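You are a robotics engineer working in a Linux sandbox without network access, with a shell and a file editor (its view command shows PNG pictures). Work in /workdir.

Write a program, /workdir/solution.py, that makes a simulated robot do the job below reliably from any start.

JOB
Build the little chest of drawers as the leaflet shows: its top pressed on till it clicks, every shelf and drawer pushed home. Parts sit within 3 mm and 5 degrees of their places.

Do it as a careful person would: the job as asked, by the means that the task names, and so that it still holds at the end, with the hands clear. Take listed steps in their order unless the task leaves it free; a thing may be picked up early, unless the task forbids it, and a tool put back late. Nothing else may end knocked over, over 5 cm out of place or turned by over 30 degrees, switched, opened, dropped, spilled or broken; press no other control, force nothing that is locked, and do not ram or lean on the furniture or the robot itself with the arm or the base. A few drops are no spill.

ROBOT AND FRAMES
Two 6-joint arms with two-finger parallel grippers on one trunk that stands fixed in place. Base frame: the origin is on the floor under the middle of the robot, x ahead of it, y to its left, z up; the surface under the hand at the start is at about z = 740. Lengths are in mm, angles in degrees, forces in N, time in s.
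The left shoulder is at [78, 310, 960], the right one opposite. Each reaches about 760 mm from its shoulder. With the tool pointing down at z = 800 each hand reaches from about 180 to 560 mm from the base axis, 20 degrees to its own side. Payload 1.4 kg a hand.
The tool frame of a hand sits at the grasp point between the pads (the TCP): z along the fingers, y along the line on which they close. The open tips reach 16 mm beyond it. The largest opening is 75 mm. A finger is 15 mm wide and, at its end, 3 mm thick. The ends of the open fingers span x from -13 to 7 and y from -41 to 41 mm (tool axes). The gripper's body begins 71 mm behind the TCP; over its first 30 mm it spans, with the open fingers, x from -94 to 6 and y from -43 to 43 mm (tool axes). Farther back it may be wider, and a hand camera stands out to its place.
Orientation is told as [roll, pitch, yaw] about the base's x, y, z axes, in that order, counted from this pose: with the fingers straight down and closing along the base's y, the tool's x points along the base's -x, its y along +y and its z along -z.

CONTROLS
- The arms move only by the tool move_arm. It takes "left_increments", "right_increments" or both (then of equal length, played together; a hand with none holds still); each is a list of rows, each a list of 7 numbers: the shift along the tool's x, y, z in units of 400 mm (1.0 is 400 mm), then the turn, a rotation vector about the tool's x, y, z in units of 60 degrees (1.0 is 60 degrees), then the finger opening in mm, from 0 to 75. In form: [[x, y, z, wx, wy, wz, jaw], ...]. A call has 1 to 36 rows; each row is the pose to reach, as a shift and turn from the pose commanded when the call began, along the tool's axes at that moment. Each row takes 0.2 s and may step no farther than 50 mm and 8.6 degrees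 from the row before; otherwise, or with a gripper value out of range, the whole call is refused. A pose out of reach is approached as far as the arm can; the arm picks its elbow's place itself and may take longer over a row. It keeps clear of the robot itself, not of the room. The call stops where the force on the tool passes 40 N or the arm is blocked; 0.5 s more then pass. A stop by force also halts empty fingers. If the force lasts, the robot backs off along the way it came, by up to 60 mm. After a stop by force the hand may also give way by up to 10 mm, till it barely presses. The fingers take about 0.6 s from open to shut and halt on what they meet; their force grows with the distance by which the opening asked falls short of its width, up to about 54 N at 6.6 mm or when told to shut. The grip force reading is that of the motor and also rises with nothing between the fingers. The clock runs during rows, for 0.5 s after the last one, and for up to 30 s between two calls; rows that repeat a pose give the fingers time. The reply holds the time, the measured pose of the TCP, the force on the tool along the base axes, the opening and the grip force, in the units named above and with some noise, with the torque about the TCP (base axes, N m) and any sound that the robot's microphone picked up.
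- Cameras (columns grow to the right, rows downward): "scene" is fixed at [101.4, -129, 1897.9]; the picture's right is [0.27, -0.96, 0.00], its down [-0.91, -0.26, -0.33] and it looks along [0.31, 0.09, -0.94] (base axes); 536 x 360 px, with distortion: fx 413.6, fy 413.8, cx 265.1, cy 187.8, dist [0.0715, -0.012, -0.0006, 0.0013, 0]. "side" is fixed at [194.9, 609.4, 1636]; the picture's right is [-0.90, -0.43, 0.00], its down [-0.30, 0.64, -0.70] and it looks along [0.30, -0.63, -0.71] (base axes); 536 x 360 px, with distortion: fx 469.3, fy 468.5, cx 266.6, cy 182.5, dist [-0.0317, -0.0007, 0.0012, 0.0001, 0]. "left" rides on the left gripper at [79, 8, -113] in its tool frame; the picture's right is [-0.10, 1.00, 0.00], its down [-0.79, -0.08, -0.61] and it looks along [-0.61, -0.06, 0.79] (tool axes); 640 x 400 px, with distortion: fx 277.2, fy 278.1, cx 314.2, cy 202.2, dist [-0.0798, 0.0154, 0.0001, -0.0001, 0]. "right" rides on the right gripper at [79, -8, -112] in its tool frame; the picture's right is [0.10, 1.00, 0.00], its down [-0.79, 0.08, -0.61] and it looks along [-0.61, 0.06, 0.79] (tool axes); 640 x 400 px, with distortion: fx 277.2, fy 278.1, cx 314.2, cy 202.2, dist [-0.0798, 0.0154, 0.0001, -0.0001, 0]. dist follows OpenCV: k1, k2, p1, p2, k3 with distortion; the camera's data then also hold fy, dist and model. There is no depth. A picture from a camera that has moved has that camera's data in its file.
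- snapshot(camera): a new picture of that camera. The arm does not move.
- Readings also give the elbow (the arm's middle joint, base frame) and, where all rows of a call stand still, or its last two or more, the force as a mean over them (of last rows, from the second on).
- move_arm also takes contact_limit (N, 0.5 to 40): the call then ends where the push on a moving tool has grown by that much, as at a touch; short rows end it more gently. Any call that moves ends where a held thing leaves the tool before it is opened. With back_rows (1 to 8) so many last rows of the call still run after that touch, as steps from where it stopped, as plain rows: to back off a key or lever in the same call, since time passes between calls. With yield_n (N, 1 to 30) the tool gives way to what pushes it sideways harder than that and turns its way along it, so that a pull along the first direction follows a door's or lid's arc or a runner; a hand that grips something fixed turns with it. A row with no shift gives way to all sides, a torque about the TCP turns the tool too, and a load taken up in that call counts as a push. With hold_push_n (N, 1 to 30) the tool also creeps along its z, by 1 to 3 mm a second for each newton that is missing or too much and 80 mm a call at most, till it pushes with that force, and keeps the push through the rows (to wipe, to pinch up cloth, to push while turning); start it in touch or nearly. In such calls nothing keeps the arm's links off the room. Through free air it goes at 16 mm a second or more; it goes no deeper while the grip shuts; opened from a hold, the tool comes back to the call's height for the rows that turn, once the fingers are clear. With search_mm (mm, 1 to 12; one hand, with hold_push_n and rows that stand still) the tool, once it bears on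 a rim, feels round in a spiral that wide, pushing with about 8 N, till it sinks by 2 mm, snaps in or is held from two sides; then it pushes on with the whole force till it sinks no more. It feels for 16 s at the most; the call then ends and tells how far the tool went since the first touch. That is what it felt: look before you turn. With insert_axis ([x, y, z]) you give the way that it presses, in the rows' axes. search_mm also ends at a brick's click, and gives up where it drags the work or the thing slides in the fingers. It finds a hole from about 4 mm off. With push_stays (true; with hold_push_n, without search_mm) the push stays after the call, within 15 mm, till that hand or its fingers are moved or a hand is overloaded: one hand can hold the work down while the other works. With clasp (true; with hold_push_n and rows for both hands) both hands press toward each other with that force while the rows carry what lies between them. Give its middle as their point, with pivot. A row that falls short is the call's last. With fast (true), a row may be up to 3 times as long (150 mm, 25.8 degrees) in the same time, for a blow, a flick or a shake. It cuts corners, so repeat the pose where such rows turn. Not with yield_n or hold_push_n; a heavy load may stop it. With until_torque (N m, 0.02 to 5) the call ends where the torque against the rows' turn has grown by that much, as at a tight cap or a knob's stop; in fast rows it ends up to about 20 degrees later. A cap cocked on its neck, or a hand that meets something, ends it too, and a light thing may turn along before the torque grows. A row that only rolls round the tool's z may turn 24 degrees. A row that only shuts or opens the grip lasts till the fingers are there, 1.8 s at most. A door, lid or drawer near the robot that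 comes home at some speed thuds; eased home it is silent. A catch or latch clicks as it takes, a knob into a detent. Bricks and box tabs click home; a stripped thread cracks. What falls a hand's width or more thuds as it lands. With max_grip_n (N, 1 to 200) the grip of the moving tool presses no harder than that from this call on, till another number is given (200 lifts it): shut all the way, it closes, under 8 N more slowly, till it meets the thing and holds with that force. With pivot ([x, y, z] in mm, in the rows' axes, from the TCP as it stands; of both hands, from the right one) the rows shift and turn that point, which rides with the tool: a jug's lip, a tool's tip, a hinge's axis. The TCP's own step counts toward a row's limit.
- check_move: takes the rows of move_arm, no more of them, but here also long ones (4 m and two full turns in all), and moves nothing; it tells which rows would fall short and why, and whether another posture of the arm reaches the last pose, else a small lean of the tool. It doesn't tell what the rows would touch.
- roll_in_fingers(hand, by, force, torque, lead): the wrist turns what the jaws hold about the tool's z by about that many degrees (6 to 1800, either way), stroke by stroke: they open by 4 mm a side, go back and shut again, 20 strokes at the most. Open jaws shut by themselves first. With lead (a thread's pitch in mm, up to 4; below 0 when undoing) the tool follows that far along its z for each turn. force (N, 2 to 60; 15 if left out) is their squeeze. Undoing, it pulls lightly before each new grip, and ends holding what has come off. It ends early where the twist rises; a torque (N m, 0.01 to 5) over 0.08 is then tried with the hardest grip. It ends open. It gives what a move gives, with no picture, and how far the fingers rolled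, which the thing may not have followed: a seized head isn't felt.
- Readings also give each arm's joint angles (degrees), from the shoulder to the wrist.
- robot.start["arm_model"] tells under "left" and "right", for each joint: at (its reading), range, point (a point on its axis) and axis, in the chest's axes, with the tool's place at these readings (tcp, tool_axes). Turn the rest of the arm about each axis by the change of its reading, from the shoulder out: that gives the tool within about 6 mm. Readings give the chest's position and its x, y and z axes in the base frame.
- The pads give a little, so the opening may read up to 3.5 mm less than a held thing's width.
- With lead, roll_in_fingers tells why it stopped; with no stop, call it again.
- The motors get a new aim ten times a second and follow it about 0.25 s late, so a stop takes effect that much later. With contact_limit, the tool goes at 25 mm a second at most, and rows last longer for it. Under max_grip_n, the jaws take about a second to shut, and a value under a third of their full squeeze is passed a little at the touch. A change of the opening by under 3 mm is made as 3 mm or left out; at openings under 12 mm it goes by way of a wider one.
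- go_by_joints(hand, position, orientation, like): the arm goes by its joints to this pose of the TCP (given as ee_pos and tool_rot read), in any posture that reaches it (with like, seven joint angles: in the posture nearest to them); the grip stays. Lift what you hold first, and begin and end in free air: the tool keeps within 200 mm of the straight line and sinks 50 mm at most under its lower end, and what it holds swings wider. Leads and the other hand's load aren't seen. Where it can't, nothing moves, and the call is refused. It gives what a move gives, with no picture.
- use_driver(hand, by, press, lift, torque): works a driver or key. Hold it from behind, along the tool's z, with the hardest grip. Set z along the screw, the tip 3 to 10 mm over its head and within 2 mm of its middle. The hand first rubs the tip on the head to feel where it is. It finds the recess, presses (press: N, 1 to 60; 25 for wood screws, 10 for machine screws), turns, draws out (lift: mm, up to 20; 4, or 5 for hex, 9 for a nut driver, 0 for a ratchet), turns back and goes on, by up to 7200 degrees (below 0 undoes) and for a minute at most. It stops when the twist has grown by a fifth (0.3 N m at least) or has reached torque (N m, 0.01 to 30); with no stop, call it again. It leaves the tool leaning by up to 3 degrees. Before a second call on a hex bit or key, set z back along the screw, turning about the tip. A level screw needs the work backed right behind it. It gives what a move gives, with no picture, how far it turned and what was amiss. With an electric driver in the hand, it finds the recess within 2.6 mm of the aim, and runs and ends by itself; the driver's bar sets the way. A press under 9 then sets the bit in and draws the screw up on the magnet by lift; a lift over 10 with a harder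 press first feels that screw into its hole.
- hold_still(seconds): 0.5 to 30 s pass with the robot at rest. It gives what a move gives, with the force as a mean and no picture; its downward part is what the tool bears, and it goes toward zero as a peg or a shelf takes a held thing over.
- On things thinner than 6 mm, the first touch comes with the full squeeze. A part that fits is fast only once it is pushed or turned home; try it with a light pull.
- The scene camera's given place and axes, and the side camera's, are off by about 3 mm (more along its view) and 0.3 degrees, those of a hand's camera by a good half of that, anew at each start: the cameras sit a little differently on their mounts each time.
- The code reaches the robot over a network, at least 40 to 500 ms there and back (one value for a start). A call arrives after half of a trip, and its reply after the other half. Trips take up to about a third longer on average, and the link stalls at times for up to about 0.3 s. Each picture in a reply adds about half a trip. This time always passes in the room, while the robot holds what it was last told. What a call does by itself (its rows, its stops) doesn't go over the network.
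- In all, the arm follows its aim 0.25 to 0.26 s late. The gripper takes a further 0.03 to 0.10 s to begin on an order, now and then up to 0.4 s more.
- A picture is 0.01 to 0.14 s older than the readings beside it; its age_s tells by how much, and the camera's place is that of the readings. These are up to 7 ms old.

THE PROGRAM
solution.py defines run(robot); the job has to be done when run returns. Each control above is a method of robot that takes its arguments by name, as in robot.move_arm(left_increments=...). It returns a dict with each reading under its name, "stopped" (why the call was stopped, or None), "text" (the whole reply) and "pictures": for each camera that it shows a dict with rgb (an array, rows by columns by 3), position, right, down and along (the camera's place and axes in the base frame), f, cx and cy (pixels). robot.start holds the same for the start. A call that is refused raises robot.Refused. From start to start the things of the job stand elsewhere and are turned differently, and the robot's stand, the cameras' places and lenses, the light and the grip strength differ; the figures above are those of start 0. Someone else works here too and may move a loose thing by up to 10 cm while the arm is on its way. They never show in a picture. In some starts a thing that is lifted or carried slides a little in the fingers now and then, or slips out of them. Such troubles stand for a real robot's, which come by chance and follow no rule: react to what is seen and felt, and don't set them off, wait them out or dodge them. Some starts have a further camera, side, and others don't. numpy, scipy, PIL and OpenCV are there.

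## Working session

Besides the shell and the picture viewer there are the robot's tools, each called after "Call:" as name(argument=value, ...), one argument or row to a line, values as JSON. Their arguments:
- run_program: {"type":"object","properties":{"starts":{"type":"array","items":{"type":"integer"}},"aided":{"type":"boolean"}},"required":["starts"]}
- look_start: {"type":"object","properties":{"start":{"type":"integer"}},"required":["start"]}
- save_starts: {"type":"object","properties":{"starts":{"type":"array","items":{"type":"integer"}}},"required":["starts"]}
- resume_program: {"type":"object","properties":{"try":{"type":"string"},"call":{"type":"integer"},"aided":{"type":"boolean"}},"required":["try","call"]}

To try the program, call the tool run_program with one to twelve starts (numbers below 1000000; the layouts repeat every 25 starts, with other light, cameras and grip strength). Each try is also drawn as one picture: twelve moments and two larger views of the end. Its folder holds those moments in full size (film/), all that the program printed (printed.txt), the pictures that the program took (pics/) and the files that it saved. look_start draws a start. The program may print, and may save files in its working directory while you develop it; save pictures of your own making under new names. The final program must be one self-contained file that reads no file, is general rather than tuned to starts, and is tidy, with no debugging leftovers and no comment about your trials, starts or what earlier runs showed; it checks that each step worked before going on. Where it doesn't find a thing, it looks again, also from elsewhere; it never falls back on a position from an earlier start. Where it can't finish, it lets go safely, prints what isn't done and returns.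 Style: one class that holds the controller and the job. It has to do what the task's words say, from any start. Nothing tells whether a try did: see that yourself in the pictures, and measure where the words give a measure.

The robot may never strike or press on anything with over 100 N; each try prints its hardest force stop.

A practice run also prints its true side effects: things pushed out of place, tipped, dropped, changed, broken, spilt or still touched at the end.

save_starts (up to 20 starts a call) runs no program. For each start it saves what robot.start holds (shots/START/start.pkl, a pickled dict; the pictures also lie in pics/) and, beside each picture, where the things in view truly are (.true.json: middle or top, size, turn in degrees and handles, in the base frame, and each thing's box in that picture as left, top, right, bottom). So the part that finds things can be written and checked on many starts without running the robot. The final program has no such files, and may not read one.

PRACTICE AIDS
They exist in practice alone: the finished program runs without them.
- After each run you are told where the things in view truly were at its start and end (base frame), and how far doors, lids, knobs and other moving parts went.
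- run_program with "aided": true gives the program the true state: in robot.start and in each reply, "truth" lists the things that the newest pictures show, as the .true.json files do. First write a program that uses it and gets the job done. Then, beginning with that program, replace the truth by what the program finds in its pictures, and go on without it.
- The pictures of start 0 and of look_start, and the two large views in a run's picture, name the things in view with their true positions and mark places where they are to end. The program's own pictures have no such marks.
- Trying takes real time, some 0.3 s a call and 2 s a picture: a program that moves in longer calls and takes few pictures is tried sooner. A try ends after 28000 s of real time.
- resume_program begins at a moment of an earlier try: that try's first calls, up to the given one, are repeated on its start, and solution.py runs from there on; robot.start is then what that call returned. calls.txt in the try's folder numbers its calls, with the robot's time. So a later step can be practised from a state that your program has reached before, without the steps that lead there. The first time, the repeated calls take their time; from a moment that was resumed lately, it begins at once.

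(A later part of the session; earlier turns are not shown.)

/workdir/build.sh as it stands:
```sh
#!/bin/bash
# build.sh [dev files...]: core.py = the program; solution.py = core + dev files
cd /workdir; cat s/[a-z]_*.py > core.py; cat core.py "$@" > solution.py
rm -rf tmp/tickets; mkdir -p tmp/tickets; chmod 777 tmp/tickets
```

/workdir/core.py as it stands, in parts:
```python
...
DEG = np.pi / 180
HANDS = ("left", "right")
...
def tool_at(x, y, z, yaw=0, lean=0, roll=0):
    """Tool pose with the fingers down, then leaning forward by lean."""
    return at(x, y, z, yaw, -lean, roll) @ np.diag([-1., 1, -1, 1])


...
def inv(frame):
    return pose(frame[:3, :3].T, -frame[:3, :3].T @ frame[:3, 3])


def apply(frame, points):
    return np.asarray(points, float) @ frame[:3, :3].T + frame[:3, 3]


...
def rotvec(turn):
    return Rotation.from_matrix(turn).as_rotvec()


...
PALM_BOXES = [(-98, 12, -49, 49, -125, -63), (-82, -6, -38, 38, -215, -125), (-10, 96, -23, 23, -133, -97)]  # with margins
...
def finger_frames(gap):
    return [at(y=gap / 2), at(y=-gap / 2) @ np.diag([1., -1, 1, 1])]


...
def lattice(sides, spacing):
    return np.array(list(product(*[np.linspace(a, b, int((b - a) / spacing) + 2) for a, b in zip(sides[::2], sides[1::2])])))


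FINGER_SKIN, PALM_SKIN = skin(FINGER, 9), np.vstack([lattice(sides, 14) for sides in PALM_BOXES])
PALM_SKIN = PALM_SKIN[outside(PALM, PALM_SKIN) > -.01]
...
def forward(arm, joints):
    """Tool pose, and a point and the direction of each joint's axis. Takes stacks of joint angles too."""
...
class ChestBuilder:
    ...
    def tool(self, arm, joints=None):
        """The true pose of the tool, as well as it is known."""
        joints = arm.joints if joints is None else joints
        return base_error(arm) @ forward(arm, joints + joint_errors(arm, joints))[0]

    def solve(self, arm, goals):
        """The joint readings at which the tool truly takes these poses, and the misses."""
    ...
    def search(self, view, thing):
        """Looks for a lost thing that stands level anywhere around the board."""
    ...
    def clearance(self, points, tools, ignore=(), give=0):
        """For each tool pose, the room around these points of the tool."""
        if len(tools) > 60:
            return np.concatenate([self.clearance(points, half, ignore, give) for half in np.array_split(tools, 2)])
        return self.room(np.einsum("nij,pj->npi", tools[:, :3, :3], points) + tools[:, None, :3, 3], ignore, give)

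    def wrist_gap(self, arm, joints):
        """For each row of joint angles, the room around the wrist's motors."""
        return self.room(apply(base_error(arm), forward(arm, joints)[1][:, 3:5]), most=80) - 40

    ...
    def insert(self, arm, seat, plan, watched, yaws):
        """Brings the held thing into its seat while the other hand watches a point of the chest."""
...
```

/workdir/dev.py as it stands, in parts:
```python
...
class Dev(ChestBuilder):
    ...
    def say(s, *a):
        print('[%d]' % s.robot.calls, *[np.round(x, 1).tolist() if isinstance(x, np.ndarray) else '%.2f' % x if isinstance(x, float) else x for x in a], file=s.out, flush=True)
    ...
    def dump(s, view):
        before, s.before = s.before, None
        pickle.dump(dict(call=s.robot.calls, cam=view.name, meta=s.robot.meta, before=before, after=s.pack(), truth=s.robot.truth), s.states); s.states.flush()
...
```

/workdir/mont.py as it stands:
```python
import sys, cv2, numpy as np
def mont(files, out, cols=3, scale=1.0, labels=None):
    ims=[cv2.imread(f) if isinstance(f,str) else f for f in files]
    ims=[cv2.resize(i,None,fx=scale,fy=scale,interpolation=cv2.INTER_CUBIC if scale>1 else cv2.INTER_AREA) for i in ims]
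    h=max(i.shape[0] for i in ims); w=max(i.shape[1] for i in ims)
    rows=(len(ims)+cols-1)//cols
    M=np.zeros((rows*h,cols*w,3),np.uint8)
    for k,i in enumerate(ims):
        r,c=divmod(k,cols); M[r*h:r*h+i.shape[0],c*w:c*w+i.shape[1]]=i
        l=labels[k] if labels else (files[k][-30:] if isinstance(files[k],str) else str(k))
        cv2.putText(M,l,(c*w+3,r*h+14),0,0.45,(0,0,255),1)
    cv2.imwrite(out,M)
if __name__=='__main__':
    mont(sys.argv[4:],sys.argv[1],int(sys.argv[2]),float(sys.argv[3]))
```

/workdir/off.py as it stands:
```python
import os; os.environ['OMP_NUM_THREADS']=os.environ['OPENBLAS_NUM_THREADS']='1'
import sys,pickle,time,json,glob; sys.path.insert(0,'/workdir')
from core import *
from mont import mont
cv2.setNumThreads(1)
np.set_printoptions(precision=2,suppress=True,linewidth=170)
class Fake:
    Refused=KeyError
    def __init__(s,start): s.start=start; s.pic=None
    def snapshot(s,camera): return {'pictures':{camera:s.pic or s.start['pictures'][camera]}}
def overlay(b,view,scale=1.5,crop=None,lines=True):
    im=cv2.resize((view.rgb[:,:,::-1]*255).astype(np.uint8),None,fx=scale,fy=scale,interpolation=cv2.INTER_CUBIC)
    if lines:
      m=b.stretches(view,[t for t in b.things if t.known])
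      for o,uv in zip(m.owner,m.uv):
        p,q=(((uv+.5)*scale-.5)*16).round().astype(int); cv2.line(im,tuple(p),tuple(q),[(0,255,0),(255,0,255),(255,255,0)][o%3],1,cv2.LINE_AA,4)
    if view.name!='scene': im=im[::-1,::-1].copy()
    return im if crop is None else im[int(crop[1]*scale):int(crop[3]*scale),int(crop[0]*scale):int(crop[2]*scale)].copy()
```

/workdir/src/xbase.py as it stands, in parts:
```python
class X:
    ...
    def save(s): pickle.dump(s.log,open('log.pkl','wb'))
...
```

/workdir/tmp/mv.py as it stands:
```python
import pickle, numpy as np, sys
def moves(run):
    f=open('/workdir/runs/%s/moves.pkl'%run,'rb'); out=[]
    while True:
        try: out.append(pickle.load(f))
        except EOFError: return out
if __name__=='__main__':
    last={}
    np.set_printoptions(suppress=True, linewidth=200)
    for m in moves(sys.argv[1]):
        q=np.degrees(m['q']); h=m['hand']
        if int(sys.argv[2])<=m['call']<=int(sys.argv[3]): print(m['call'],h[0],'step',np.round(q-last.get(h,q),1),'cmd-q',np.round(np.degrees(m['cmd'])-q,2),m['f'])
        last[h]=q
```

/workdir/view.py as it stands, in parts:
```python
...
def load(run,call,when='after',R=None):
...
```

```bash
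cd /workdir; cat s/b_pictures.py; cat ed.py lg.sh view.py tmp/tro.sh
```

```text
# ---------------------------------------------------------------- pictures

def camera_pose(picture):
    u, _, vt = np.linalg.svd(np.c_[picture["right"], picture["down"], picture["along"]])
    return pose(u @ vt, picture["position"])


def make_view(name, picture):
    rgb = np.asarray(picture["rgb"], np.float32) / 255
    grey = rgb.mean(2)
    return SimpleNamespace(
        name=name, rgb=rgb, size=np.array(rgb.shape[1::-1]), given=camera_pose(picture),
        channels=np.dstack([grey, .7 * (rgb[..., 0] - rgb[..., 2]), 1.5 * (rgb[..., 1] - grey)]),
        focal=np.array([picture["f"], picture.get("fy", picture["f"])]),
        centre=np.array([picture["cx"], picture["cy"]]), dist=np.array(picture.get("dist", np.zeros(5)), float))


def pixels(view, points):
    """Pixel positions of points in the camera's frame."""
    flat = points[..., :2] / np.maximum(points[..., 2:], 1)
    x, y = flat[..., :1], flat[..., 1:]
    r2 = np.minimum(x * x + y * y, 3)
    k1, k2, p1, p2, k3 = view.dist
    skewed = np.concatenate([2 * p1 * x * y + p2 * (r2 + 2 * x * x), p1 * (r2 + 2 * y * y) + 2 * p2 * x * y], -1)
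    return (flat * (1 + r2 * (k1 + r2 * (k2 + r2 * k3))) + skewed) * view.focal + view.centre


def in_picture(view, points):
    uv = pixels(view, points)
    ahead = (points[..., 2] > 20) & (np.linalg.norm(points[..., :2], axis=-1) < 1.7 * points[..., 2])
    return ahead & (uv > 3).all(-1) & (uv < view.size - 4).all(-1)


def from_above(camera, points):
    """Whether the view of these points is steep enough to make out what lies there."""
    return unit(camera[:3, 3] - points)[..., 2] > .3


def sample(image, uv):
    return cv2.remap(image, uv.astype(np.float32), None, cv2.INTER_LINEAR, borderMode=cv2.BORDER_REPLICATE)


def edge_profiles(view, ends, reach):
    """Contrast across stretches of edge, in half pixels up to reach on either side of them."""
    normal = unit(ends[:, 1] - ends[:, 0]) @ [[0, 1], [-1, 0]]
    offsets = np.arange(-2 * reach - 4, 2 * reach + 5) / 2
    spots = ends[:, :1] + np.linspace(0, 1, 5)[:, None] * (ends[:, 1:] - ends[:, :1])
    grid = spots[:, :, None] + offsets[:, None] * normal[:, None, None]
    values = sample(view.channels, grid.reshape(len(ends), -1, 2)).reshape(len(ends), 5, -1, 3).mean(1)
    slope = np.linalg.norm(gaussian_filter1d(values, 1.4, axis=1, order=1), axis=2) * 2
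    return (slope / (gaussian_filter1d(values[..., 0], 12, axis=1) + .15))[:, 4:-4]


def nearest_peaks(contrast, reach):
    """Offset and trust of the best edge near the middle of each profile."""
    inner = contrast[:, 1:-1]
    offsets = np.arange(inner.shape[1]) / 2 - reach + .5
    peaks = np.where((inner > contrast[:, :-2]) & (inner >= contrast[:, 2:]), inner, 0)
    best = (peaks * np.exp(-.5 * (offsets / (.6 * reach)) ** 2)).argmax(1)
    rows = np.arange(len(best))
    before, height, after = (contrast[rows, best + k] for k in range(3))
    fine = np.clip(.25 * (before - after) / np.minimum(before - 2 * height + after, -1e-6), -.5, .5)
    return offsets[best] + fine, peaks[rows, best] ** 2 / (height ** 2 + .05 ** 2)


def best_shift(contrast, effect, spread, blur, random):
    """Cross-entropy search for the shift whose effect lays most stretches on edges."""
    score = contrast / (contrast + .1)
    score = gaussian_filter1d(score, 2 * blur, axis=1) - gaussian_filter1d(score, 8 * blur + 4, axis=1)
    middle, rows = score.shape[1] // 2, np.arange(len(score))
    mean, covariance = np.zeros(effect.shape[1]), np.eye(effect.shape[1]) * spread ** 2
    for count in (1500, 500, 400, 300, 300, 200):
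        shifts = mean + random.standard_normal((count, len(mean))) @ root(covariance).T
        shifts[0] = mean
        index = np.clip((2 * shifts @ effect.T + middle + .5).astype(int), 0, 2 * middle)
        elite = shifts[np.argsort(.1 * (shifts ** 2).sum(1) - score[rows, index].sum(1))[:25]]
        mean, covariance = elite.mean(0), 1.2 * np.atleast_2d(np.cov(elite.T)) + .03 * covariance
    return mean


def colour_match(rgb, colour):
    """From -1 to 1: how well pixels show the named colour."""
    red, green, blue = np.moveaxis(rgb + .015, -1, 0)
    warm, yellow = (red - green) / (red + green), (green - blue) / (green + blue)
    margin = {"blue": -(warm + yellow) / 2 - .07, "yellow": np.minimum(yellow - .24, .3 - warm), "red": warm - .29,
              "brown": np.minimum(warm - .06, np.minimum(.33 - warm, .3 - yellow)),
              "wood": np.minimum((green - .42) / 2, np.minimum(.16 - warm, .26 - yellow))}[colour]
    return np.clip(margin / .05, -1, 1)


def outline_evidence(view, ends, size):
    """Above zero where the picture has edges all along an outline that is size pixels wide, else below."""
    shifts = np.array(list(product(np.linspace(-size / 12, size / 12, 5), repeat=2)))
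    contrast = edge_profiles(view, (ends + shifts[:, None, None]).reshape(-1, 2, 2), 1).max(1).reshape(len(shifts), -1)
    score = np.average(contrast / (contrast + .05), 1, np.linalg.norm(ends[:, 1] - ends[:, 0], axis=1)).max()
    return np.clip((score - np.clip(.76 - .009 * size, .5, .7)) / .1, -1, 1) * np.clip(size / 15, .5, 2)


def face_template(kind, yaw, step):
    """Edge directions and area of a part's upper face, as seen from above."""
    shape, height = SHAPES[kind], FACE_HEIGHT[kind]
    turn = at(yaw=yaw)
    half = (np.abs(apply(turn, shape.corners)).max(0)[:2] / step + 2).astype(int)
    template = np.zeros((*(2 * half + 1), 3), np.float32)
    for a, b in apply(turn, shape.edges[(np.abs(shape.edges[..., 2] - height) < .1).all(1)]):
        spots = np.linspace(a, b, int(np.linalg.norm(b - a) / step) + 2)[:, :2]
        across = 2 * np.arctan2(b[0] - a[0], a[1] - b[1])
        np.add.at(template, tuple((spots / step + half).round().astype(int).T), (np.cos(across), np.sin(across), 0))
    template /= np.linalg.norm(template, axis=2).sum()
    grid = np.stack(np.meshgrid(*[np.arange(-h, h + 1) * step for h in half], [0], indexing="ij"), -1)[:, :, 0]
    corners = shape.corners[shape.corners[:, 2] == height]
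    beyond = (np.abs(apply(inv(turn), grid)) - corners.max(0))[..., :2].max(-1)
    template[..., 2] = (beyond < 0) / (beyond < 0).sum() * .5
    return template, half


def edge_tensor(channels):
    """The doubled angle of the gradient at each pixel, as a vector that is near unit length on a clear edge."""
    smooth = cv2.GaussianBlur(channels, None, .8)
    first, second = np.gradient(smooth, axis=(0, 1)) / (cv2.blur(smooth[..., 0], (9, 9))[..., None] + .15)
    tensor = np.dstack([(first * first - second * second).sum(2), 2 * (first * second).sum(2)])
    return tensor / (np.linalg.norm(tensor, axis=2, keepdims=True) + .06 ** 2)


SIGHT_LINES = np.array([at(yaw=137.5 * k, pitch=np.arcsin((k + .5) / 200 - 1) / DEG)[:3, 0] for k in range(400)])


@cache
def aspects(kind):
    """What shows of a part along each sight line: 80 stretches of edge, 40 points of its faces, and their area."""
    shape, centre = SHAPES[kind], middle(kind)
    counts = (np.linalg.norm(shape.edges[:, 1] - shape.edges[:, 0], axis=1) / 3).astype(int) + 1
    spots = np.vstack([np.linspace(a, b, 2 * count + 1)[1::2] for (a, b), count in zip(shape.edges, counts)])
    ways = np.repeat((shape.edges[:, 1] - shape.edges[:, 0]) / counts[:, None], counts, 0)
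    screen, found = lattice((-120, 120, -120, 120), 5), []
    for line in SIGHT_LINES:
        eye = centre + 400 * line
        rays = screen @ np.linalg.svd(line[None])[2][1:] - 400 * line
        depth = first_hit(shape, eye, rays, 0)
        seen, hit = np.flatnonzero(first_hit(shape, eye, spots - eye, -.03) > .999), np.flatnonzero(depth < np.inf)
        edge, face = (index[np.linspace(0, len(index) - 1, count).astype(int)] for index, count in ((seen, 80), (hit, 40)))
        found.append((np.vstack([spots[edge], eye + depth[face, None] * rays[face]]) - centre,
                      ways[edge] * len(seen) / 80, 25 * len(hit)))
    return [np.array(column, np.float32) for column in zip(*found)]


def evidence(kind, frames, view, blur):
    """How well the unexplained edges and colours of a view bear out each of these poses of a part's middle."""
    tensor = cv2.GaussianBlur(view.clues[..., :2], None, blur) * max(blur / 1.3, 1)
    tensor /= np.maximum(np.linalg.norm(tensor, axis=2, keepdims=True), 1)
    local = (inv(view.camera) @ frames).astype(np.float32)
    turns, places = local[:, :3, :3].transpose(0, 2, 1), local[:, None, :3, 3]
    line = ((places @ local[:, :3, :3])[:, 0] @ SIGHT_LINES.T).argmin(1)
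    points, ways, areas = (column[line] for column in aspects(kind))
    points = points @ turns + places
    uv = pixels(view, points)
    values = sample(np.dstack([tensor, view.clues[..., 2:]]), uv)
    values *= (in_picture(view, points) & (points[..., 2] < values[..., 3] + 5))[..., None]
    right, down = np.moveaxis(pixels(view, points[:, :80] + ways @ turns) - uv[:, :80], -1, 0)
    length = np.hypot(right, down) + 1e-6
    edges = (values[:, :80, 0] * (right ** 2 - down ** 2) - 2 * values[:, :80, 1] * right * down) / length
    areas = areas * (view.focal[0] / np.linalg.norm(places[:, 0], axis=1)) ** 2
    return (edges - .3 * length * (values[:, :80, 3] > 0)).sum(1) + values[:, 80:, 2].mean(1) * areas / 30


def sub(f,*pairs):
    p='/workdir/'+f; t=open(p).read()
    for a,b in zip(pairs[::2],pairs[1::2]):
        assert t.count(a)==1,(f,t.count(a),a); t=t.replace(a,b)
    open(p,'w').write(t)
def method(f,name,new):
    """replace a whole method (or add when name starts with + : before that method)"""
    import re
    p='/workdir/'+f; t=open(p).read(); add=name[0]=='+'; name=name.lstrip('+')
    m=re.search(r'(    @staticmethod\n)?    def '+name+r'\(.*?(?=\n    def |\n    @|\n    # ---|\n\n\ndef |\Z)',t,re.S); assert m,name
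    t=t[:m.start()]+(new.strip('\n')+'\n' if new.strip() else '')+('\n'+t[m.start():] if add else t[m.end()+(0 if new.strip() else 1):])
    open(p,'w').write(t)
#!/bin/bash
# lg.sh run from to [width]: log lines of calls from..to, shortened
awk -v a=$2 -v b=$3 '{ if (match($0,/^\[[0-9]+\]/)) n=substr($0,2,RLENGTH-2)+0; if (n>=a && n<=b) print }' runs/$1*/log.txt | sed -E 's/ (board|shelf[0-3]|[byr][01]):[0-9]+\/[0-9]+//g; s/ lost: / /; s/ cam moved//' | sed '/CHECKPOINT end/,$d' | cut -c1-${4:-150}
from off import *
from PIL import Image
def states(run):
    f=open(glob.glob(f'runs/{run}*')[0]+'/states.pkl','rb'); R=[]
    while True:
        try: R.append(pickle.load(f))
        except EOFError: return R
def load(run,call,when='after',R=None):
    d=glob.glob(f'runs/{run}*')[0]; R=R or states(run); k=[i for i,s in enumerate(R) if s['call']==call][-1]; s=R[k]
    b=ChestBuilder.__new__(ChestBuilder); b.__dict__.update(pickle.loads(s[when]))
    for t in b.things: t.shape=SHAPES[t.kind]
    fs=[x for x in sorted(glob.glob(f"{d}/pics/*_{s['cam']}.json"),key=lambda x:int(os.path.basename(x).split('_')[0])) if '/000_' not in x]
    same=lambda m:np.allclose(m['position'],s['meta']['position'],atol=1e-3) and np.allclose(m['along'],s['meta']['along'],atol=1e-5) and abs(m.get('age_s',0)-s['meta'].get('age_s',0))<1e-6
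    f=[min((x for x in fs if same(json.load(open(x)))),key=lambda x:abs(int(os.path.basename(x).split('_')[0])-1.15*call))[:-4]+'png']
    pic=dict(s['meta'],rgb=np.array(Image.open(f[0]).convert('RGB')))
    b.robot=Fake(None); b.robot.pic=pic
    return b,make_view(s['cam'],pic),s
if __name__=='__main__':
    # view.py run cols scale call[b|a|n] ...   (b before, a after, n no lines; 'all' draws lost things too)
    run,cols,scale=sys.argv[1],int(sys.argv[2]),float(sys.argv[3]); R=states(run); ims=[]; crop=None; L=[]
    for c in sys.argv[4:]:
        if ',' in c: crop=[int(x) for x in c.split(',')]; continue
        m=c[-1] if c[-1] in 'abn' else 'a'; b,v,s=load(run,int(c.rstrip('abn')),'before' if m=='b' else 'after',R)
        ims.append(overlay(b,v,scale,crop,m!='n')); L.append(c)
    mont(ims,'tmp/a.png',cols,labels=L)
#!/bin/bash
for d in /workdir/runs/$1_start*; do echo "== ${d##*_start} $(grep -c PUSHED $d/log.txt) pushed, $(grep TRIAL $d/log.txt | awk '{n[$3]++; k[$3]+=$5} END{for(x in n) printf "%s %d/%d ",x,k[x],n[x]}')"; grep -E "DROP|HUNT|TROUBLE|Traceback|Error|thud|pop|SLID|leant|FORCE" $d/log.txt | sed -E 's/TROUBLE (slide a |stand the |slide the |press the |lay the )?//' | cut -c1-${3:-100} | awk '{k=$0; sub(/^\[[0-9]+\] /,"",k); if(k!=p) printf "%s%s",(NR>1?"\n":""),$0; else printf " +"; p=k} END{if(NR)print ""}' | head -${2:-20}; done
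```

```bash
cd /workdir; ls runs | tail -12; ./lg.sh 027_start2008 755 790 170 | head -60
```

```text
026_start2005
026_start2006
026_start2007
026_start2010
027_start2008
027_start2009
027_start2011
027_start2012
027_start2013
027_start2014
027_start2018
027_start2019
[755] route l 2 [338.9, -1.8, 844.1] 0.2s
[757] look l  0.9 0.15 plint:9/86 top:19/36 right:28/90 divid:30/72 left:20/71 back:3/74 0.1s
[758] settle l 1 err [-0.9, -1.2, -0.6] [0.1, 0.1, -0.0]
[759] look l  0.3 0.05 plint:4/89 top:3/18 right:25/88 divid:22/77 left:14/75 back:3/19 0.1s
[760] settle l 1 err [-0.7, -0.5, 1.2] [-0.1, -0.3, -0.1]
[761] jaw l 0 51.50 54.80
[762] route l 2 [392.5, 17.7, 896.1] 0.2s
[764] SLID? r1 11.0 7.1 1s
[764] look l  0.7 0.04 plint:34/40 top:41/56 right:15/53 divid:9/5 left:16/1 1.7s
[764] route r 2 [413.3, -159.9, 991.8] 0.2s
[766] SLID? r1 56.0 94.9 1s
[766] look r  1.4 0.06 plint:8/93 top:189/63 right:30/69 divid:12/57 left:2/41 1.3s
[766] TROUBLE slide a red drawer in the drawer has slid in the fingers
[767] route r 2 [170.0, -460.0, 1010.0] 0.2s
[768] SETDOWN l r1 [-90.0, 165.0, 9.0] -145.32 [-0.0, 0.0, 1.0]
[768] route l 3 [320.7, -67.3, 791.4] 0.5s
[770] SLID? r1 3.4 0.3 1s
[770] look l  2.5 0.20 plint:35/77 right:25/22 divid:3/69 1.3s
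[771] TEXT ['the left wrist leant on something, up to 6 N']
[772] TEXT ['the left wrist leant on something, up to 7 N']
[772] settle l 2 err [3.8, -0.6, 3.0] [-0.8, -0.5, 0.3]
[775] TEXT ['the left wrist leant on something, up to 11 N']
[775] jaw l 72 72.00 0.00
[777] look l  1.8 0.18 plint:39/62 right:26/31 divid:12/81 0.9s
[777] grip l r1 w 52 1 [0.0, 0.0, 31.0] [0.2, 0.0, -1.0] at [381.6, -31.2, 766.1] -145.66 up [-0.0, -0.0, 1.0]
[777] route l 3 [381.6, -31.4, 857.1] 0.2s
[779] search r1 False [381.7, -31.2, 766.0] -145.73
[779] look l  2.0 0.29 plint:22/79 right:37/73 divid:26/58 lost:r1 1.3s
[779] TROUBLE slide a red drawer in the drawer is not where it was
[779] route l 2 [170.0, 460.0, 1010.0] 0.2s
[781] route l 2 [376.8, -62.4, 877.6] 0.2s
[783] look l  0.3 0.15 plint:52/82 top:80/55 right:75/39 divid:17/76 left:19/89 lost:r1 0.1s
[783] route l 2 [421.6, -2.2, 889.6] 0.2s
[785] look l  1.3 0.20 plint:40/70 top:5/49 right:17/82 divid:28/80 left:10/74 lost:r1 0.1s
[785] route l 2 [400.7, -21.4, 889.6] 0.2s
[787] look l  0.4 0.07 plint:27/86 right:3/96 divid:36/79 left:26/78 lost:r1 0.1s
[787] HUNT r1 4 [382.0, -29.2, 775.8] -145.45 up [-0.0, -0.2, -10.0] 6s
[787] route l 2 [366.5, -23.6, 861.9] 0.2s
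[789] look l  0.7 0.11 plint:17/86 divid:22/74 left:16/92 0.1s
[789] grip r r1 w 52 0.40 [37.0, 0.0, 6.8] [0.5, -0.0, 0.9] at [382.4, -29.2, 794.9] 34.35 up [0.0, 0.0, -1.0]
[789] route l 2 [170.0, 460.0, 1010.0] 0.2s
[790] route r 3 [413.0, -8.3, 848.2] 1.8s
```

```bash
cd /workdir; ./lg.sh 027_start2008 725 754 170 | grep -v look | head -30; grep -E "^\[(75[79]|76[46]|77[07])\] look" runs/027_start2008/log.txt | grep -oE "r1:[0-9/]+"; python view.py 027_start2008 3 0.8 759a 764a 766b 766a 770a 777a
```

```text
[725]   support r0 0.65
[725]   offset r0 [-47.9, -0.2, 0.2]
[725] route l 4 [393.2, -79.7, 869.4] 0.4s
[728] settle l 1 err [-0.6, -0.5, -1.5] [0.2, -0.0, -0.2]
[729]   touch -30.4 [-30.5, -1.1, 1.8] seen -47.9
[730]   touch -30.6 [-30.7, -1.0, 1.8] seen -29.7
[731]   touch -11.6 [-11.6, -0.9, 4.7] seen -29.7
[732]   touch -11.6 [-11.6, -0.9, 4.7] seen -11.6
[733]   touch 3.5 [3.4, -0.6, -0.7] seen -11.6
[734]   touch 3.4 [3.3, -0.6, -0.7] seen 3.5
[737]   support r0 0.52
[737] PUSHED r0 12 [1.9, -0.0, 0.3] chest moved 0.4 0.0
[737] CHECKPOINT s17 real 1308 wait 1160 cpu 108
[737] STEP slide a red drawer in
[737] grip r r1 w 52 1 [0.0, 0.0, 31.0] [0.2, 0.0, -1.0] at [390.4, -441.1, 747.2] -0.03 up [-0.0, -0.0, 1.0]
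[737] route l 2 [170.0, 460.0, 1010.0] 0.2s
[738] route r 2 [390.4, -440.9, 838.2] 0.2s
[741] settle r 1 err [-1.7, -0.5, -0.7] [-0.1, 0.1, -0.2]
[743] settle r 1 err [-0.4, 0.2, -1.2] [-0.1, 0.2, 0.2]
[744] jaw r 0 51.50 54.70
[745] SETDOWN r r1 [-90.0, 165.0, 9.0] -35.32 [0.0, 0.0, 1.0]
[745] route r 4 [377.2, -28.9, 812.6] 5.5s
[749] settle r 1 err [-1.0, 1.4, 0.8] [0.1, 0.1, 0.0]
[752] jaw r 72 71.50 0.00
[754] grip l r1 w 52 1 [-47.0, 0.0, 28.0] [0.7, 0.0, -0.7] at [377.4, -29.0, 756.3] -35.27 up [0.0, -0.0, 1.0]
[754] route r 3 [170.0, -460.0, 1010.0] 0.9s
r1:102/67
r1:97/57
r1:63/70
r1:39/68
r1:132/7
r1:157/37
```

View /workdir/tmp/a.png

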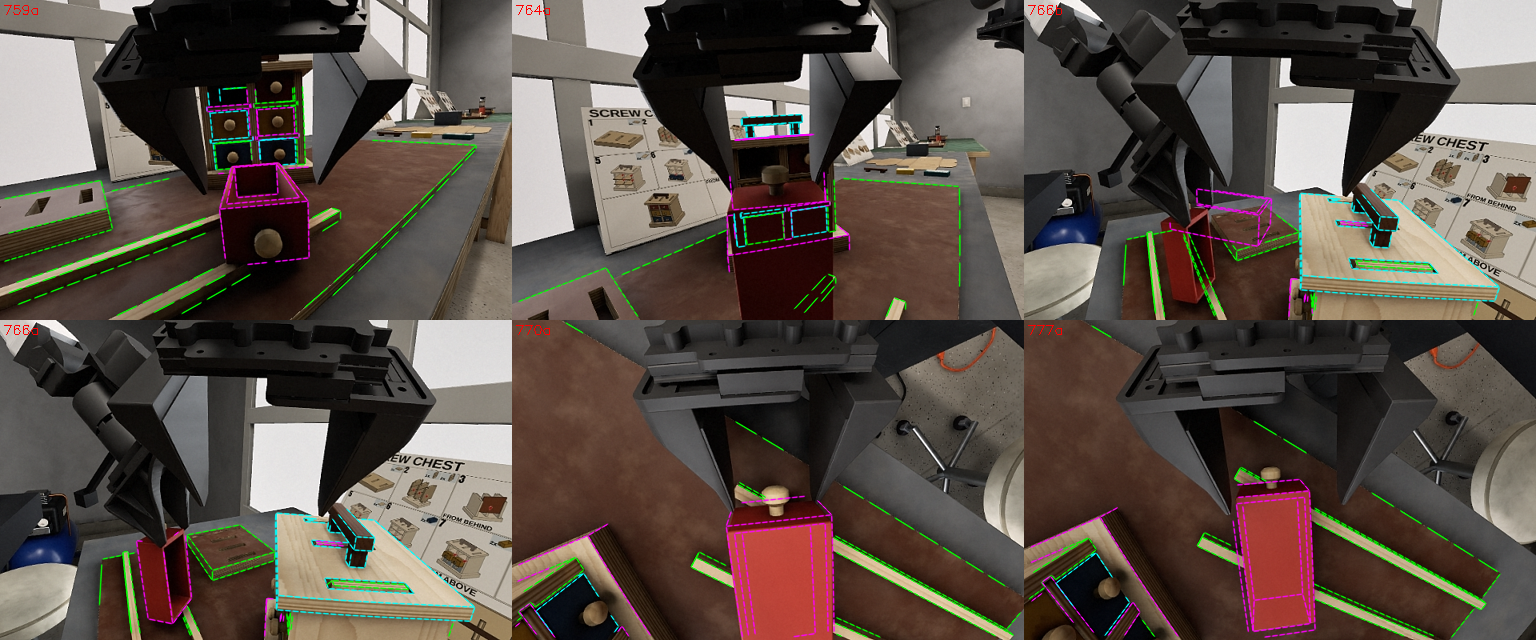

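```bash
cd /workdir; cat off.py | head -40; cat > tmp/w1.py <<'E'
import sys; sys.path.insert(0,'/workdir')
from view import *
b,v,s=load('027_start2008',770)
sys.path.insert(0,'/workdir/tmp')
from mv import moves
M={m['call']:m for m in moves('027_start2008')}
arm=b.left
for c in (769,771,772,773,775):
    if c not in M: continue
    q=M[c]['q']; arm.joints=q
    T=b.tool(arm); _,P,A=forward(arm,q)
    C=inv(b.plinth.local)
    print(c,np.round(q/DEG),'tool',T[:3,3].round(),T[:3,2].round(2),T[:3,0].round(2))
    print('  pts in chest',apply(C,P[2:6]).round().tolist(), 'wrist_gap',b.wrist_gap(arm,q[None]).round(), 'palm',b.clearance(PALM_SKIN,T[None]).round())
    print('  ',[l for l in M[c]['text'].split('\n') if 'leant' in l])
E
python tmp/w1.py; grep -i -E "lean|side eff|touch" runs/027_start2008/*.txt | grep -v log.txt | head
```

```text
import os; os.environ['OMP_NUM_THREADS']=os.environ['OPENBLAS_NUM_THREADS']='1'
import sys,pickle,time,json,glob; sys.path.insert(0,'/workdir')
from core import *
from mont import mont
cv2.setNumThreads(1)
np.set_printoptions(precision=2,suppress=True,linewidth=170)
class Fake:
    Refused=KeyError
    def __init__(s,start): s.start=start; s.pic=None
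    def snapshot(s,camera): return {'pictures':{camera:s.pic or s.start['pictures'][camera]}}
def overlay(b,view,scale=1.5,crop=None,lines=True):
    im=cv2.resize((view.rgb[:,:,::-1]*255).astype(np.uint8),None,fx=scale,fy=scale,interpolation=cv2.INTER_CUBIC)
    if lines:
      m=b.stretches(view,[t for t in b.things if t.known])
      for o,uv in zip(m.owner,m.uv):
        p,q=(((uv+.5)*scale-.5)*16).round().astype(int); cv2.line(im,tuple(p),tuple(q),[(0,255,0),(255,0,255),(255,255,0)][o%3],1,cv2.LINE_AA,4)
    if view.name!='scene': im=im[::-1,::-1].copy()
    return im if crop is None else im[int(crop[1]*scale):int(crop[3]*scale),int(crop[0]*scale):int(crop[2]*scale)].copy()
769 [ 72.  71.  57.  73. 132. -62.] tool [321. -70. 794.] [ 0.62  0.41 -0.67] [0.55 0.38 0.74]
  pts in chest [[-422.0, -87.0, 298.0], [-232.0, -217.0, 195.0], [-224.0, -222.0, 112.0], [-249.0, -177.0, 102.0]] wrist_gap [40.] palm [23.]
   []
771 [ 72.  73.  56.  71. 132. -63.] tool [323. -71. 781.] [ 0.61  0.4  -0.68] [0.56 0.39 0.73]
  pts in chest [[-420.0, -87.0, 293.0], [-230.0, -214.0, 185.0], [-221.0, -221.0, 102.0], [-246.0, -176.0, 90.0]] wrist_gap [40.] palm [11.]
   ['the left wrist leant on something, up to 6 N']
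772 [ 71.  73.  57.  70. 133. -63.] tool [325. -68. 776.] [ 0.62  0.41 -0.67] [0.55 0.38 0.74]
  pts in chest [[-418.0, -87.0, 289.0], [-230.0, -212.0, 176.0], [-221.0, -218.0, 93.0], [-247.0, -173.0, 83.0]] wrist_gap [40.] palm [4.]
   ['the left wrist leant on something, up to 7 N']
773 [ 71.  74.  56.  71. 133. -63.] tool [324. -68. 775.] [ 0.62  0.42 -0.66] [0.55 0.38 0.75]
  pts in chest [[-418.0, -88.0, 287.0], [-230.0, -213.0, 175.0], [-222.0, -219.0, 92.0], [-247.0, -174.0, 82.0]] wrist_gap [40.] palm [4.]
   []
775 [ 71.  74.  56.  72. 133. -63.] tool [325. -68. 776.] [ 0.62  0.42 -0.66] [0.55 0.37 0.75]
  pts in chest [[-418.0, -88.0, 287.0], [-229.0, -213.0, 176.0], [-221.0, -219.0, 93.0], [-246.0, -173.0, 83.0]] wrist_gap [40.] palm [5.]
   ['the left wrist leant on something, up to 11 N']
```

```bash
cd /workdir; python -c "
from PIL import Image
a=Image.open('start0/pics/000_side.png').convert('RGB');b=Image.open('start0/pics/000_scene.png').convert('RGB')
print(a.size,b.size)
im=Image.new('RGB',(a.width+b.width,max(a.height,b.height)));im.paste(a,(0,0));im.paste(b,(a.width,0));im.save('tmp/a.png')"; grep -h -B1 -A1 "robot's body" runs/02[4-7]*/log.txt | grep TEXT | cut -c1-260 | head; ls runs/027_start2008 | head -40 | tr '\n' ' '
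```

```text
(536, 360) (536, 360)
[139] TEXT ["left hand out of reach, approached as far as the arm can: row 24 (row 24: the arm would meet the robot's body; short by 10.0 mm and 1.0 degrees)"]
[786] TEXT ["right hand out of reach, approached as far as the arm can: row 4 (row 4: the arm would meet the robot's body; short by 3.0 mm and 2.0 degrees)"]
[787] TEXT ["right hand out of reach, approached as far as the arm can: row 1 (row 1: the arm would meet the robot's body; short by 14.0 mm and 1.0 degrees)"]
[794] TEXT ["right hand out of reach, approached as far as the arm can: row 1 (row 1: the arm would meet the robot's body; short by 4.0 mm and 1.0 degrees)"]
calls.txt ck_end_866.pkl ck_s10_343.pkl ck_s11_392.pkl ck_s12_441.pkl ck_s13_504.pkl ck_s14_562.pkl ck_s15_622.pkl ck_s16_681.pkl ck_s17_737.pkl ck_s18_847.pkl ck_s19_864.pkl ck_s1_35.pkl ck_s2_50.pkl ck_s3_63.pkl ck_s4_106.pkl ck_s5_146.pkl ck_s6_180.pkl ck_s7_220.pkl ck_s8_253.pkl ck_s9_300.pkl film film.png hunt_787.pkl log.txt moves.pkl pics printed.txt solution.py states.pkl 
```

View /workdir/tmp/a.png

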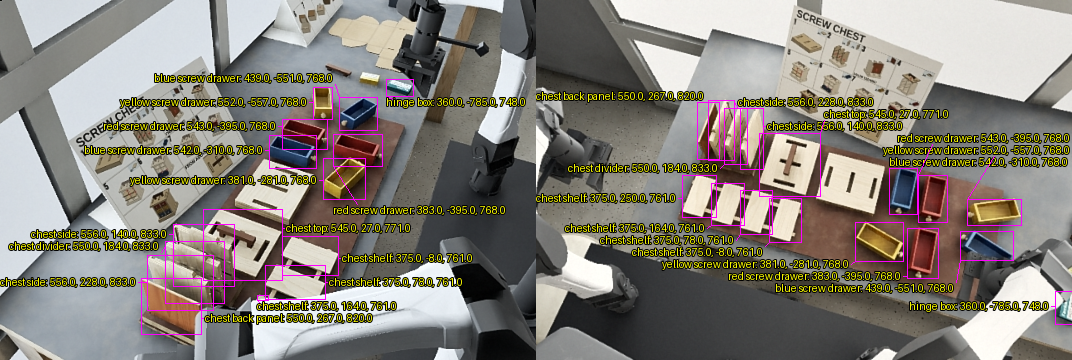

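```bash
cd /workdir; cp x.py tmp/x_plain.py; cat > x.py <<'E'
def script(b):
    rng = np.random.default_rng(1); out = []
    for n in range(260):
        arm = b.arms[n % 2]
        y, z = arm.side * rng.uniform(-150, 480), rng.choice([760, 780, 820, 860, 900, 940])
        yaw, lean = rng.uniform(-180, 180), rng.choice([0, 15, 30, 50])
        goals = np.array([tool_at(x, y, z, yaw, lean) for x in np.linspace(360, 150, 36)])
        joints, miss = b.solve(arm, goals)
        if miss[0] > 1 or (miss < 1).sum() < 15: continue
        goals = goals[miss < 1]; joints = joints[miss < 1]
        steps = [inv(arm.commanded) @ g for g in goals]
        rows = [np.r_[s[:3, 3] / 400, rotvec(s[:3, :3]) / DEG / 60, 75].tolist() for s in steps]
        try: r = b.robot.check_move(**{arm.hand + '_increments': rows})
        except b.robot.Refused as e: b.say('refused', str(e)[:100]); continue
        out.append(dict(hand=arm.hand, goals=goals, joints=joints, text=r['text'], p=(y, z, yaw, lean)))
    pickle.dump(out, open('probe.pkl', 'wb'))
E
./build.sh dev.py x.py
```

```text
(no output)
```

Call:
run_program(
  starts=[2018],
  aided=true,
)

```text
start 2018: the program ran to its end; ended at 42 s after 148 calls; force stops 0; side effects: none; picture: runs/028_start2018/film.png
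truly, at the start (base frame, mm): chest side middle [506.0, 328.0, 833.0], turned -90.0 degrees; chest divider middle [500.0, 284.0, 833.0], turned -90.0 degrees; chest side middle [506.0, 240.0, 833.0], turned -90.0 degrees; chest back panel middle [500.0, 367.0, 820.0], turned 0.0 degrees; chest shelf middle [325.0, 350.0, 761.0], turned -90.0 degrees; chest shelf middle [325.0, 264.0, 761.0], turned -90.0 degrees; chest shelf middle [325.0, 178.0, 761.0], turned -90.0 degrees; chest shelf middle [325.0, 92.0, 761.0], turned -90.0 degrees; blue screw drawer middle [341.0, -430.0, 768.0], turned 9.0 degrees; blue screw drawer middle [493.0, -210.0, 768.0], turned -90.0 degrees; yellow screw drawer middle [278.0, -188.0, 768.0], turned 146.0 degrees; yellow screw drawer middle [538.0, -417.0, 768.0], turned 17.0 degrees; red screw drawer middle [493.0, -295.0, 768.0], turned -90.0 degrees; red screw drawer middle [238.0, -366.0, 766.0], turned -4.0 degrees; chest top middle [495.0, 127.0, 771.0], turned 0.0 degrees; hinge box middle [310.0, -685.0, 748.0], turned -6.0 degrees
truly, at the end (base frame, mm): chest side middle [506.0, 328.0, 833.0], turned -90.0 degrees; chest divider middle [500.0, 284.0, 833.0], turned -90.0 degrees; chest side middle [506.0, 240.0, 833.0], turned -90.0 degrees; chest back panel middle [500.0, 367.0, 820.0], turned 0.0 degrees; chest shelf middle [325.0, 350.0, 761.0], turned -90.0 degrees; chest shelf middle [325.0, 264.0, 761.0], turned -90.0 degrees; chest shelf middle [325.0, 178.0, 761.0], turned -90.0 degrees; chest shelf middle [325.0, 92.0, 761.0], turned -90.0 degrees; blue screw drawer middle [341.0, -430.0, 768.0], turned 9.0 degrees; blue screw drawer middle [493.0, -210.0, 768.0], turned -90.0 degrees; yellow screw drawer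 middle [278.0, -188.0, 768.0], turned 146.0 degrees; yellow screw drawer middle [538.0, -417.0, 768.0], turned 17.0 degrees; red screw drawer middle [493.0, -295.0, 768.0], turned -90.0 degrees; red screw drawer middle [238.0, -366.0, 766.0], turned -4.0 degrees; chest top middle [495.0, 127.0, 771.0], turned 0.0 degrees; hinge box middle [310.0, -685.0, 748.0], turned -6.0 degrees
```

```bash
cd /workdir; cp tmp/x_plain.py x.py; cat > tmp/w2.py <<'E'
import sys; sys.path.insert(0,'/workdir')
from view import *
import re
b,v,s=load('027_start2008',770)
P=pickle.load(open('runs/028_start2018/probe.pkl','rb')); print(len(P)); 
print([p['text'][:600] for p in P if 'body' in p['text']][0])
E
python tmp/w2.py
```

```text
148
right hand would fall short: row 18, 19, 20, 24, 25, 27, 28, 29, 30, 31, 32, 33, 34, 35, 36 (row 18: the arm would meet the robot's body; short by 5.0 mm and 0.0 degrees; no clear posture reaches the last pose from here; it does with the tool turned by [14.0, 27.0, 0.0] degrees about the base axes)
```

```bash
cd /workdir; cat > tmp/w2.py <<'E'
import sys; sys.path.insert(0,'/workdir')
from view import *
import re
b,v,s=load('027_start2008',770)
P=pickle.load(open('runs/028_start2018/probe.pkl','rb'))
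rows=[]
for p in P:
    arm=b.arms[HANDS.index(p['hand'])]
    m=re.search(r"\(row (\d+): ([^;]*);",p['text'])
    k=int(m.group(1))-1 if m else None; why=m.group(2)[-12:] if m else 'ok'
    if k is None: k=len(p['goals'])-1
    T,Q,_=forward(arm,p['joints'][k])
    parts=dict(fing=np.vstack([apply(f,FINGER_SKIN) for f in finger_frames(75)]),palm=lattice(PALM_BOXES[0],14),mot=lattice(PALM_BOXES[1],14),cam=lattice(PALM_BOXES[2],14))
    d={n:apply(T,x) for n,x in parts.items()}
    lo={n:x[x[:,0].argmin()] for n,x in d.items()}
    rows.append((why,p['hand'][0],k,T[:3,3].round().tolist(),round(p['p'][2]),p['p'][3],{n:(int(x[0]),int(x[2])) for n,x in lo.items()},Q[3,[0,2]].round().tolist(),Q[4,[0,2]].round().tolist()))
import collections; print(collections.Counter(r[0] for r in rows))
for r in sorted([r for r in rows if 'body' in r[0] and r[2]>0],key=lambda r:r[3][2])[::2]: print(*r[1:])
E
python tmp/w2.py | sed "s/[,']//g; s/\.0//g"
```

```text
Counter({"robots body": 111 ok: 37})
l 9 [306 456 760] 15 30 {fing: (250 818) palm: (222 862) mot: (197 949) cam: (155 827)} [234 991] [291 945]
r 15 [270 -338 760] 40 30 {fing: (198 817) palm: (182 862) mot: (167 949) cam: (140 827)} [217 997] [271 937]
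l 22 [228 -67 760] -58 15 {fing: (161 825) palm: (163 877) mot: (169 969) cam: (140 863)} [220 1004] [244 942]
r 20 [240 -362 760] 59 50 {fing: (156 799) palm: (144 831) mot: (124 902) cam: (136 771)} [206 970] [214 887]
l 15 [270 150 760] -42 30 {fing: (197 817) palm: (183 862) mot: (168 949) cam: (143 827)} [206 990] [265 946]
l 18 [252 -84 760] -131 15 {fing: (177 849) palm: (163 846) mot: (192 901) cam: (244 856)} [249 1006] [270 936]
l 22 [228 31 760] -85 50 {fing: (160 799) palm: (170 831) mot: (176 902) cam: (190 771)} [185 955] [239 928]
r 11 [222 107 760] 120 0 {fing: (137 829) palm: (130 884) mot: (147 974) cam: (197 892)} [200 1000] [212 926]
r 15 [270 12 760] -42 15 {fing: (209 825) palm: (204 877) mot: (207 969) cam: (159 863)} [271 1006] [292 931]
r 18 [252 -193 760] 50 30 {fing: (177 817) palm: (167 862) mot: (157 949) cam: (138 827)} [192 992] [255 944]
l 19 [246 38 760] -120 15 {fing: (171 843) palm: (164 846) mot: (189 901) cam: (233 856)} [241 1006] [269 936]
l 22 [228 -57 760] -84 50 {fing: (160 799) palm: (169 831) mot: (174 902) cam: (189 771)} [190 951] [233 929]
l 16 [264 371 780] 18 15 {fing: (221 845) palm: (207 897) mot: (204 989) cam: (135 883)} [245 1024] [299 962]
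l 17 [258 374 780] 117 0 {fing: (174 849) palm: (169 842) mot: (186 904) cam: (232 876)} [238 1020] [271 946]
r 21 [234 -80 780] -48 15 {fing: (171 845) palm: (168 897) mot: (172 989) cam: (131 883)} [236 1026] [258 950]
l 12 [288 393 780] 37 30 {fing: (217 837) palm: (200 882) mot: (183 969) cam: (154 847)} [218 1011] [285 965]
l 24 [216 459 780] 121 15 {fing: (141 863) palm: (133 866) mot: (159 921) cam: (204 876)} [213 1026] [244 955]
r 22 [228 -425 780] -71 30 {fing: (155 837) palm: (157 882) mot: (158 969) cam: (156 847)} [187 1014] [245 962]
l 15 [270 148 780] 51 50 {fing: (184 819) palm: (167 851) mot: (140 922) cam: (150 791)} [222 990] [228 907]
r 16 [264 89 780] -16 15 {fing: (223 845) palm: (208 897) mot: (205 989) cam: (135 883)} [262 1026] [282 954]
l 25 [210 69 780] 54 0 {fing: (155 849) palm: (163 842) mot: (182 904) cam: (134 876)} [236 1020] [262 946]
l 23 [222 125 780] -96 50 {fing: (161 870) palm: (171 895) mot: (188 923) cam: (205 849)} [208 990] [265 935]
l 23 [222 123 780] -56 15 {fing: (156 845) palm: (156 897) mot: (162 989) cam: (132 883)} [209 1024] [247 962]
l 21 [234 58 820] -71 50 {fing: (155 859) palm: (153 891) mot: (145 962) cam: (158 831)} [164 1011] [220 990]
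l 23 [222 -83 820] -43 30 {fing: (149 877) palm: (135 922) mot: (121 1009) cam: (97 887)} [177 1052] [201 1004]
r 25 [210 -420 820] -71 0 {fing: (148 890) palm: (159 945) mot: (176 1035) cam: (156 952)} [224 1060] [253 986]
r 29 [186 -131 820] -8 15 {fing: (149 889) palm: (135 937) mot: (131 1029) cam: (56 923)} [180 1065] [209 997]
l 29 [186 -14 820] -13 15 {fing: (147 889) palm: (132 937) mot: (128 1029) cam: (57 923)} [181 1065] [200 998]
l 26 [204 25 820] 21 30 {fing: (143 877) palm: (118 922) mot: (94 1009) cam: (55 887)} [162 1060] [175 985]
l 26 [204 241 820] -36 15 {fing: (146 885) palm: (139 937) mot: (141 1029) cam: (87 923)} [186 1064] [239 1002]
l 26 [204 81 820] 50 0 {fing: (151 889) palm: (158 882) mot: (178 944) cam: (125 916)} [232 1060] [259 986]
l 25 [210 -40 820] -45 15 {fing: (148 885) palm: (144 937) mot: (147 1029) cam: (103 923)} [202 1064] [225 1001]
l 24 [216 363 820] -82 15 {fing: (150 885) palm: (161 937) mot: (171 1029) cam: (174 923)} [220 1066] [252 989]
r 25 [210 -327 820] -50 15 {fing: (146 885) palm: (144 937) mot: (148 1029) cam: (110 923)} [195 1065] [248 1000]
r 23 [222 -156 820] 134 15 {fing: (145 909) palm: (132 906) mot: (162 961) cam: (216 916)} [223 1066] [252 992]
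l 21 [234 -38 820] -72 50 {fing: (156 859) palm: (155 891) mot: (147 962) cam: (161 831)} [175 1009] [216 991]
l 24 [216 -13 820] -145 15 {fing: (136 909) palm: (123 906) mot: (155 961) cam: (215 916)} [215 1066] [234 994]
l 24 [216 121 820] 55 15 {fing: (150 885) palm: (150 937) mot: (156 1029) cam: (123 923)} [219 1066] [242 989]
l 24 [216 355 820] -57 15 {fing: (149 885) palm: (150 937) mot: (157 1029) cam: (128 923)} [211 1066] [253 994]
r 20 [240 -307 860] -25 30 {fing: (176 917) palm: (153 962) mot: (131 1049) cam: (94 927)} [166 1092] [234 1044]
r 30 [180 115 860] 22 15 {fing: (133 925) palm: (121 977) mot: (119 1069) cam: (53 963)} [176 1105] [190 1038]
l 20 [240 286 860] -51 50 {fing: (154 899) palm: (137 931) mot: (109 1002) cam: (119 871)} [164 1073] [212 1009]
r 27 [198 -428 860] -100 50 {fing: (139 951) palm: (147 975) mot: (168 1003) cam: (187 930)} [215 1075] [255 1001]
r 26 [204 138 860] 101 15 {fing: (135 943) palm: (140 946) mot: (157 1001) cam: (184 956)} [199 1104] [216 1041]
r 27 [198 48 860] 99 50 {fing: (138 950) palm: (147 975) mot: (167 1003) cam: (186 930)} [188 1056] [229 1027]
l 29 [186 192 860] 29 30 {fing: (119 917) palm: (98 962) mot: (78 1049) cam: (44 927)} [145 1100] [169 1028]
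l 34 [156 286 900] -37 0 {fing: (112 969) palm: (116 962) mot: (137 1024) cam: (65 996)} [191 1140] [229 1066]
r 30 [180 -384 900] 84 0 {fing: (117 969) palm: (130 1024) mot: (142 1114) cam: (147 1033)} [185 1140] [222 1066]
r 26 [204 -457 900] -58 50 {fing: (120 939) palm: (107 971) mot: (87 1042) cam: (98 911)} [109 1090] [173 1070]
r 22 [228 -276 900] 27 30 {fing: (163 957) palm: (140 1002) mot: (119 1089) cam: (84 967)} [154 1132] [223 1084]
r 28 [192 -346 940] 109 0 {fing: (113 1009) palm: (113 1064) mot: (129 1154) cam: (167 1072)} [178 1180] [217 1106]
l 30 [180 321 940] -105 15 {fing: (109 1023) palm: (112 1026) mot: (131 1081) cam: (161 1036)} [188 1186] [219 1108]
l 31 [174 320 940] 110 0 {fing: (94 1009) palm: (93 1002) mot: (109 1064) cam: (148 1036)} [159 1180] [192 1106]
l 32 [168 349 940] -28 30 {fing: (102 997) palm: (80 1042) mot: (59 1129) cam: (25 1007)} [120 1179] [155 1112]
l 19 [246 396 940] 47 50 {fing: (160 979) palm: (139 1011) mot: (109 1082) cam: (118 951)} [129 1134] [207 1108]
r 35 [150 -385 940] -108 30 {fing: (85 1030) palm: (87 1043) mot: (111 1089) cam: (140 1029)} [161 1180] [200 1108]
```

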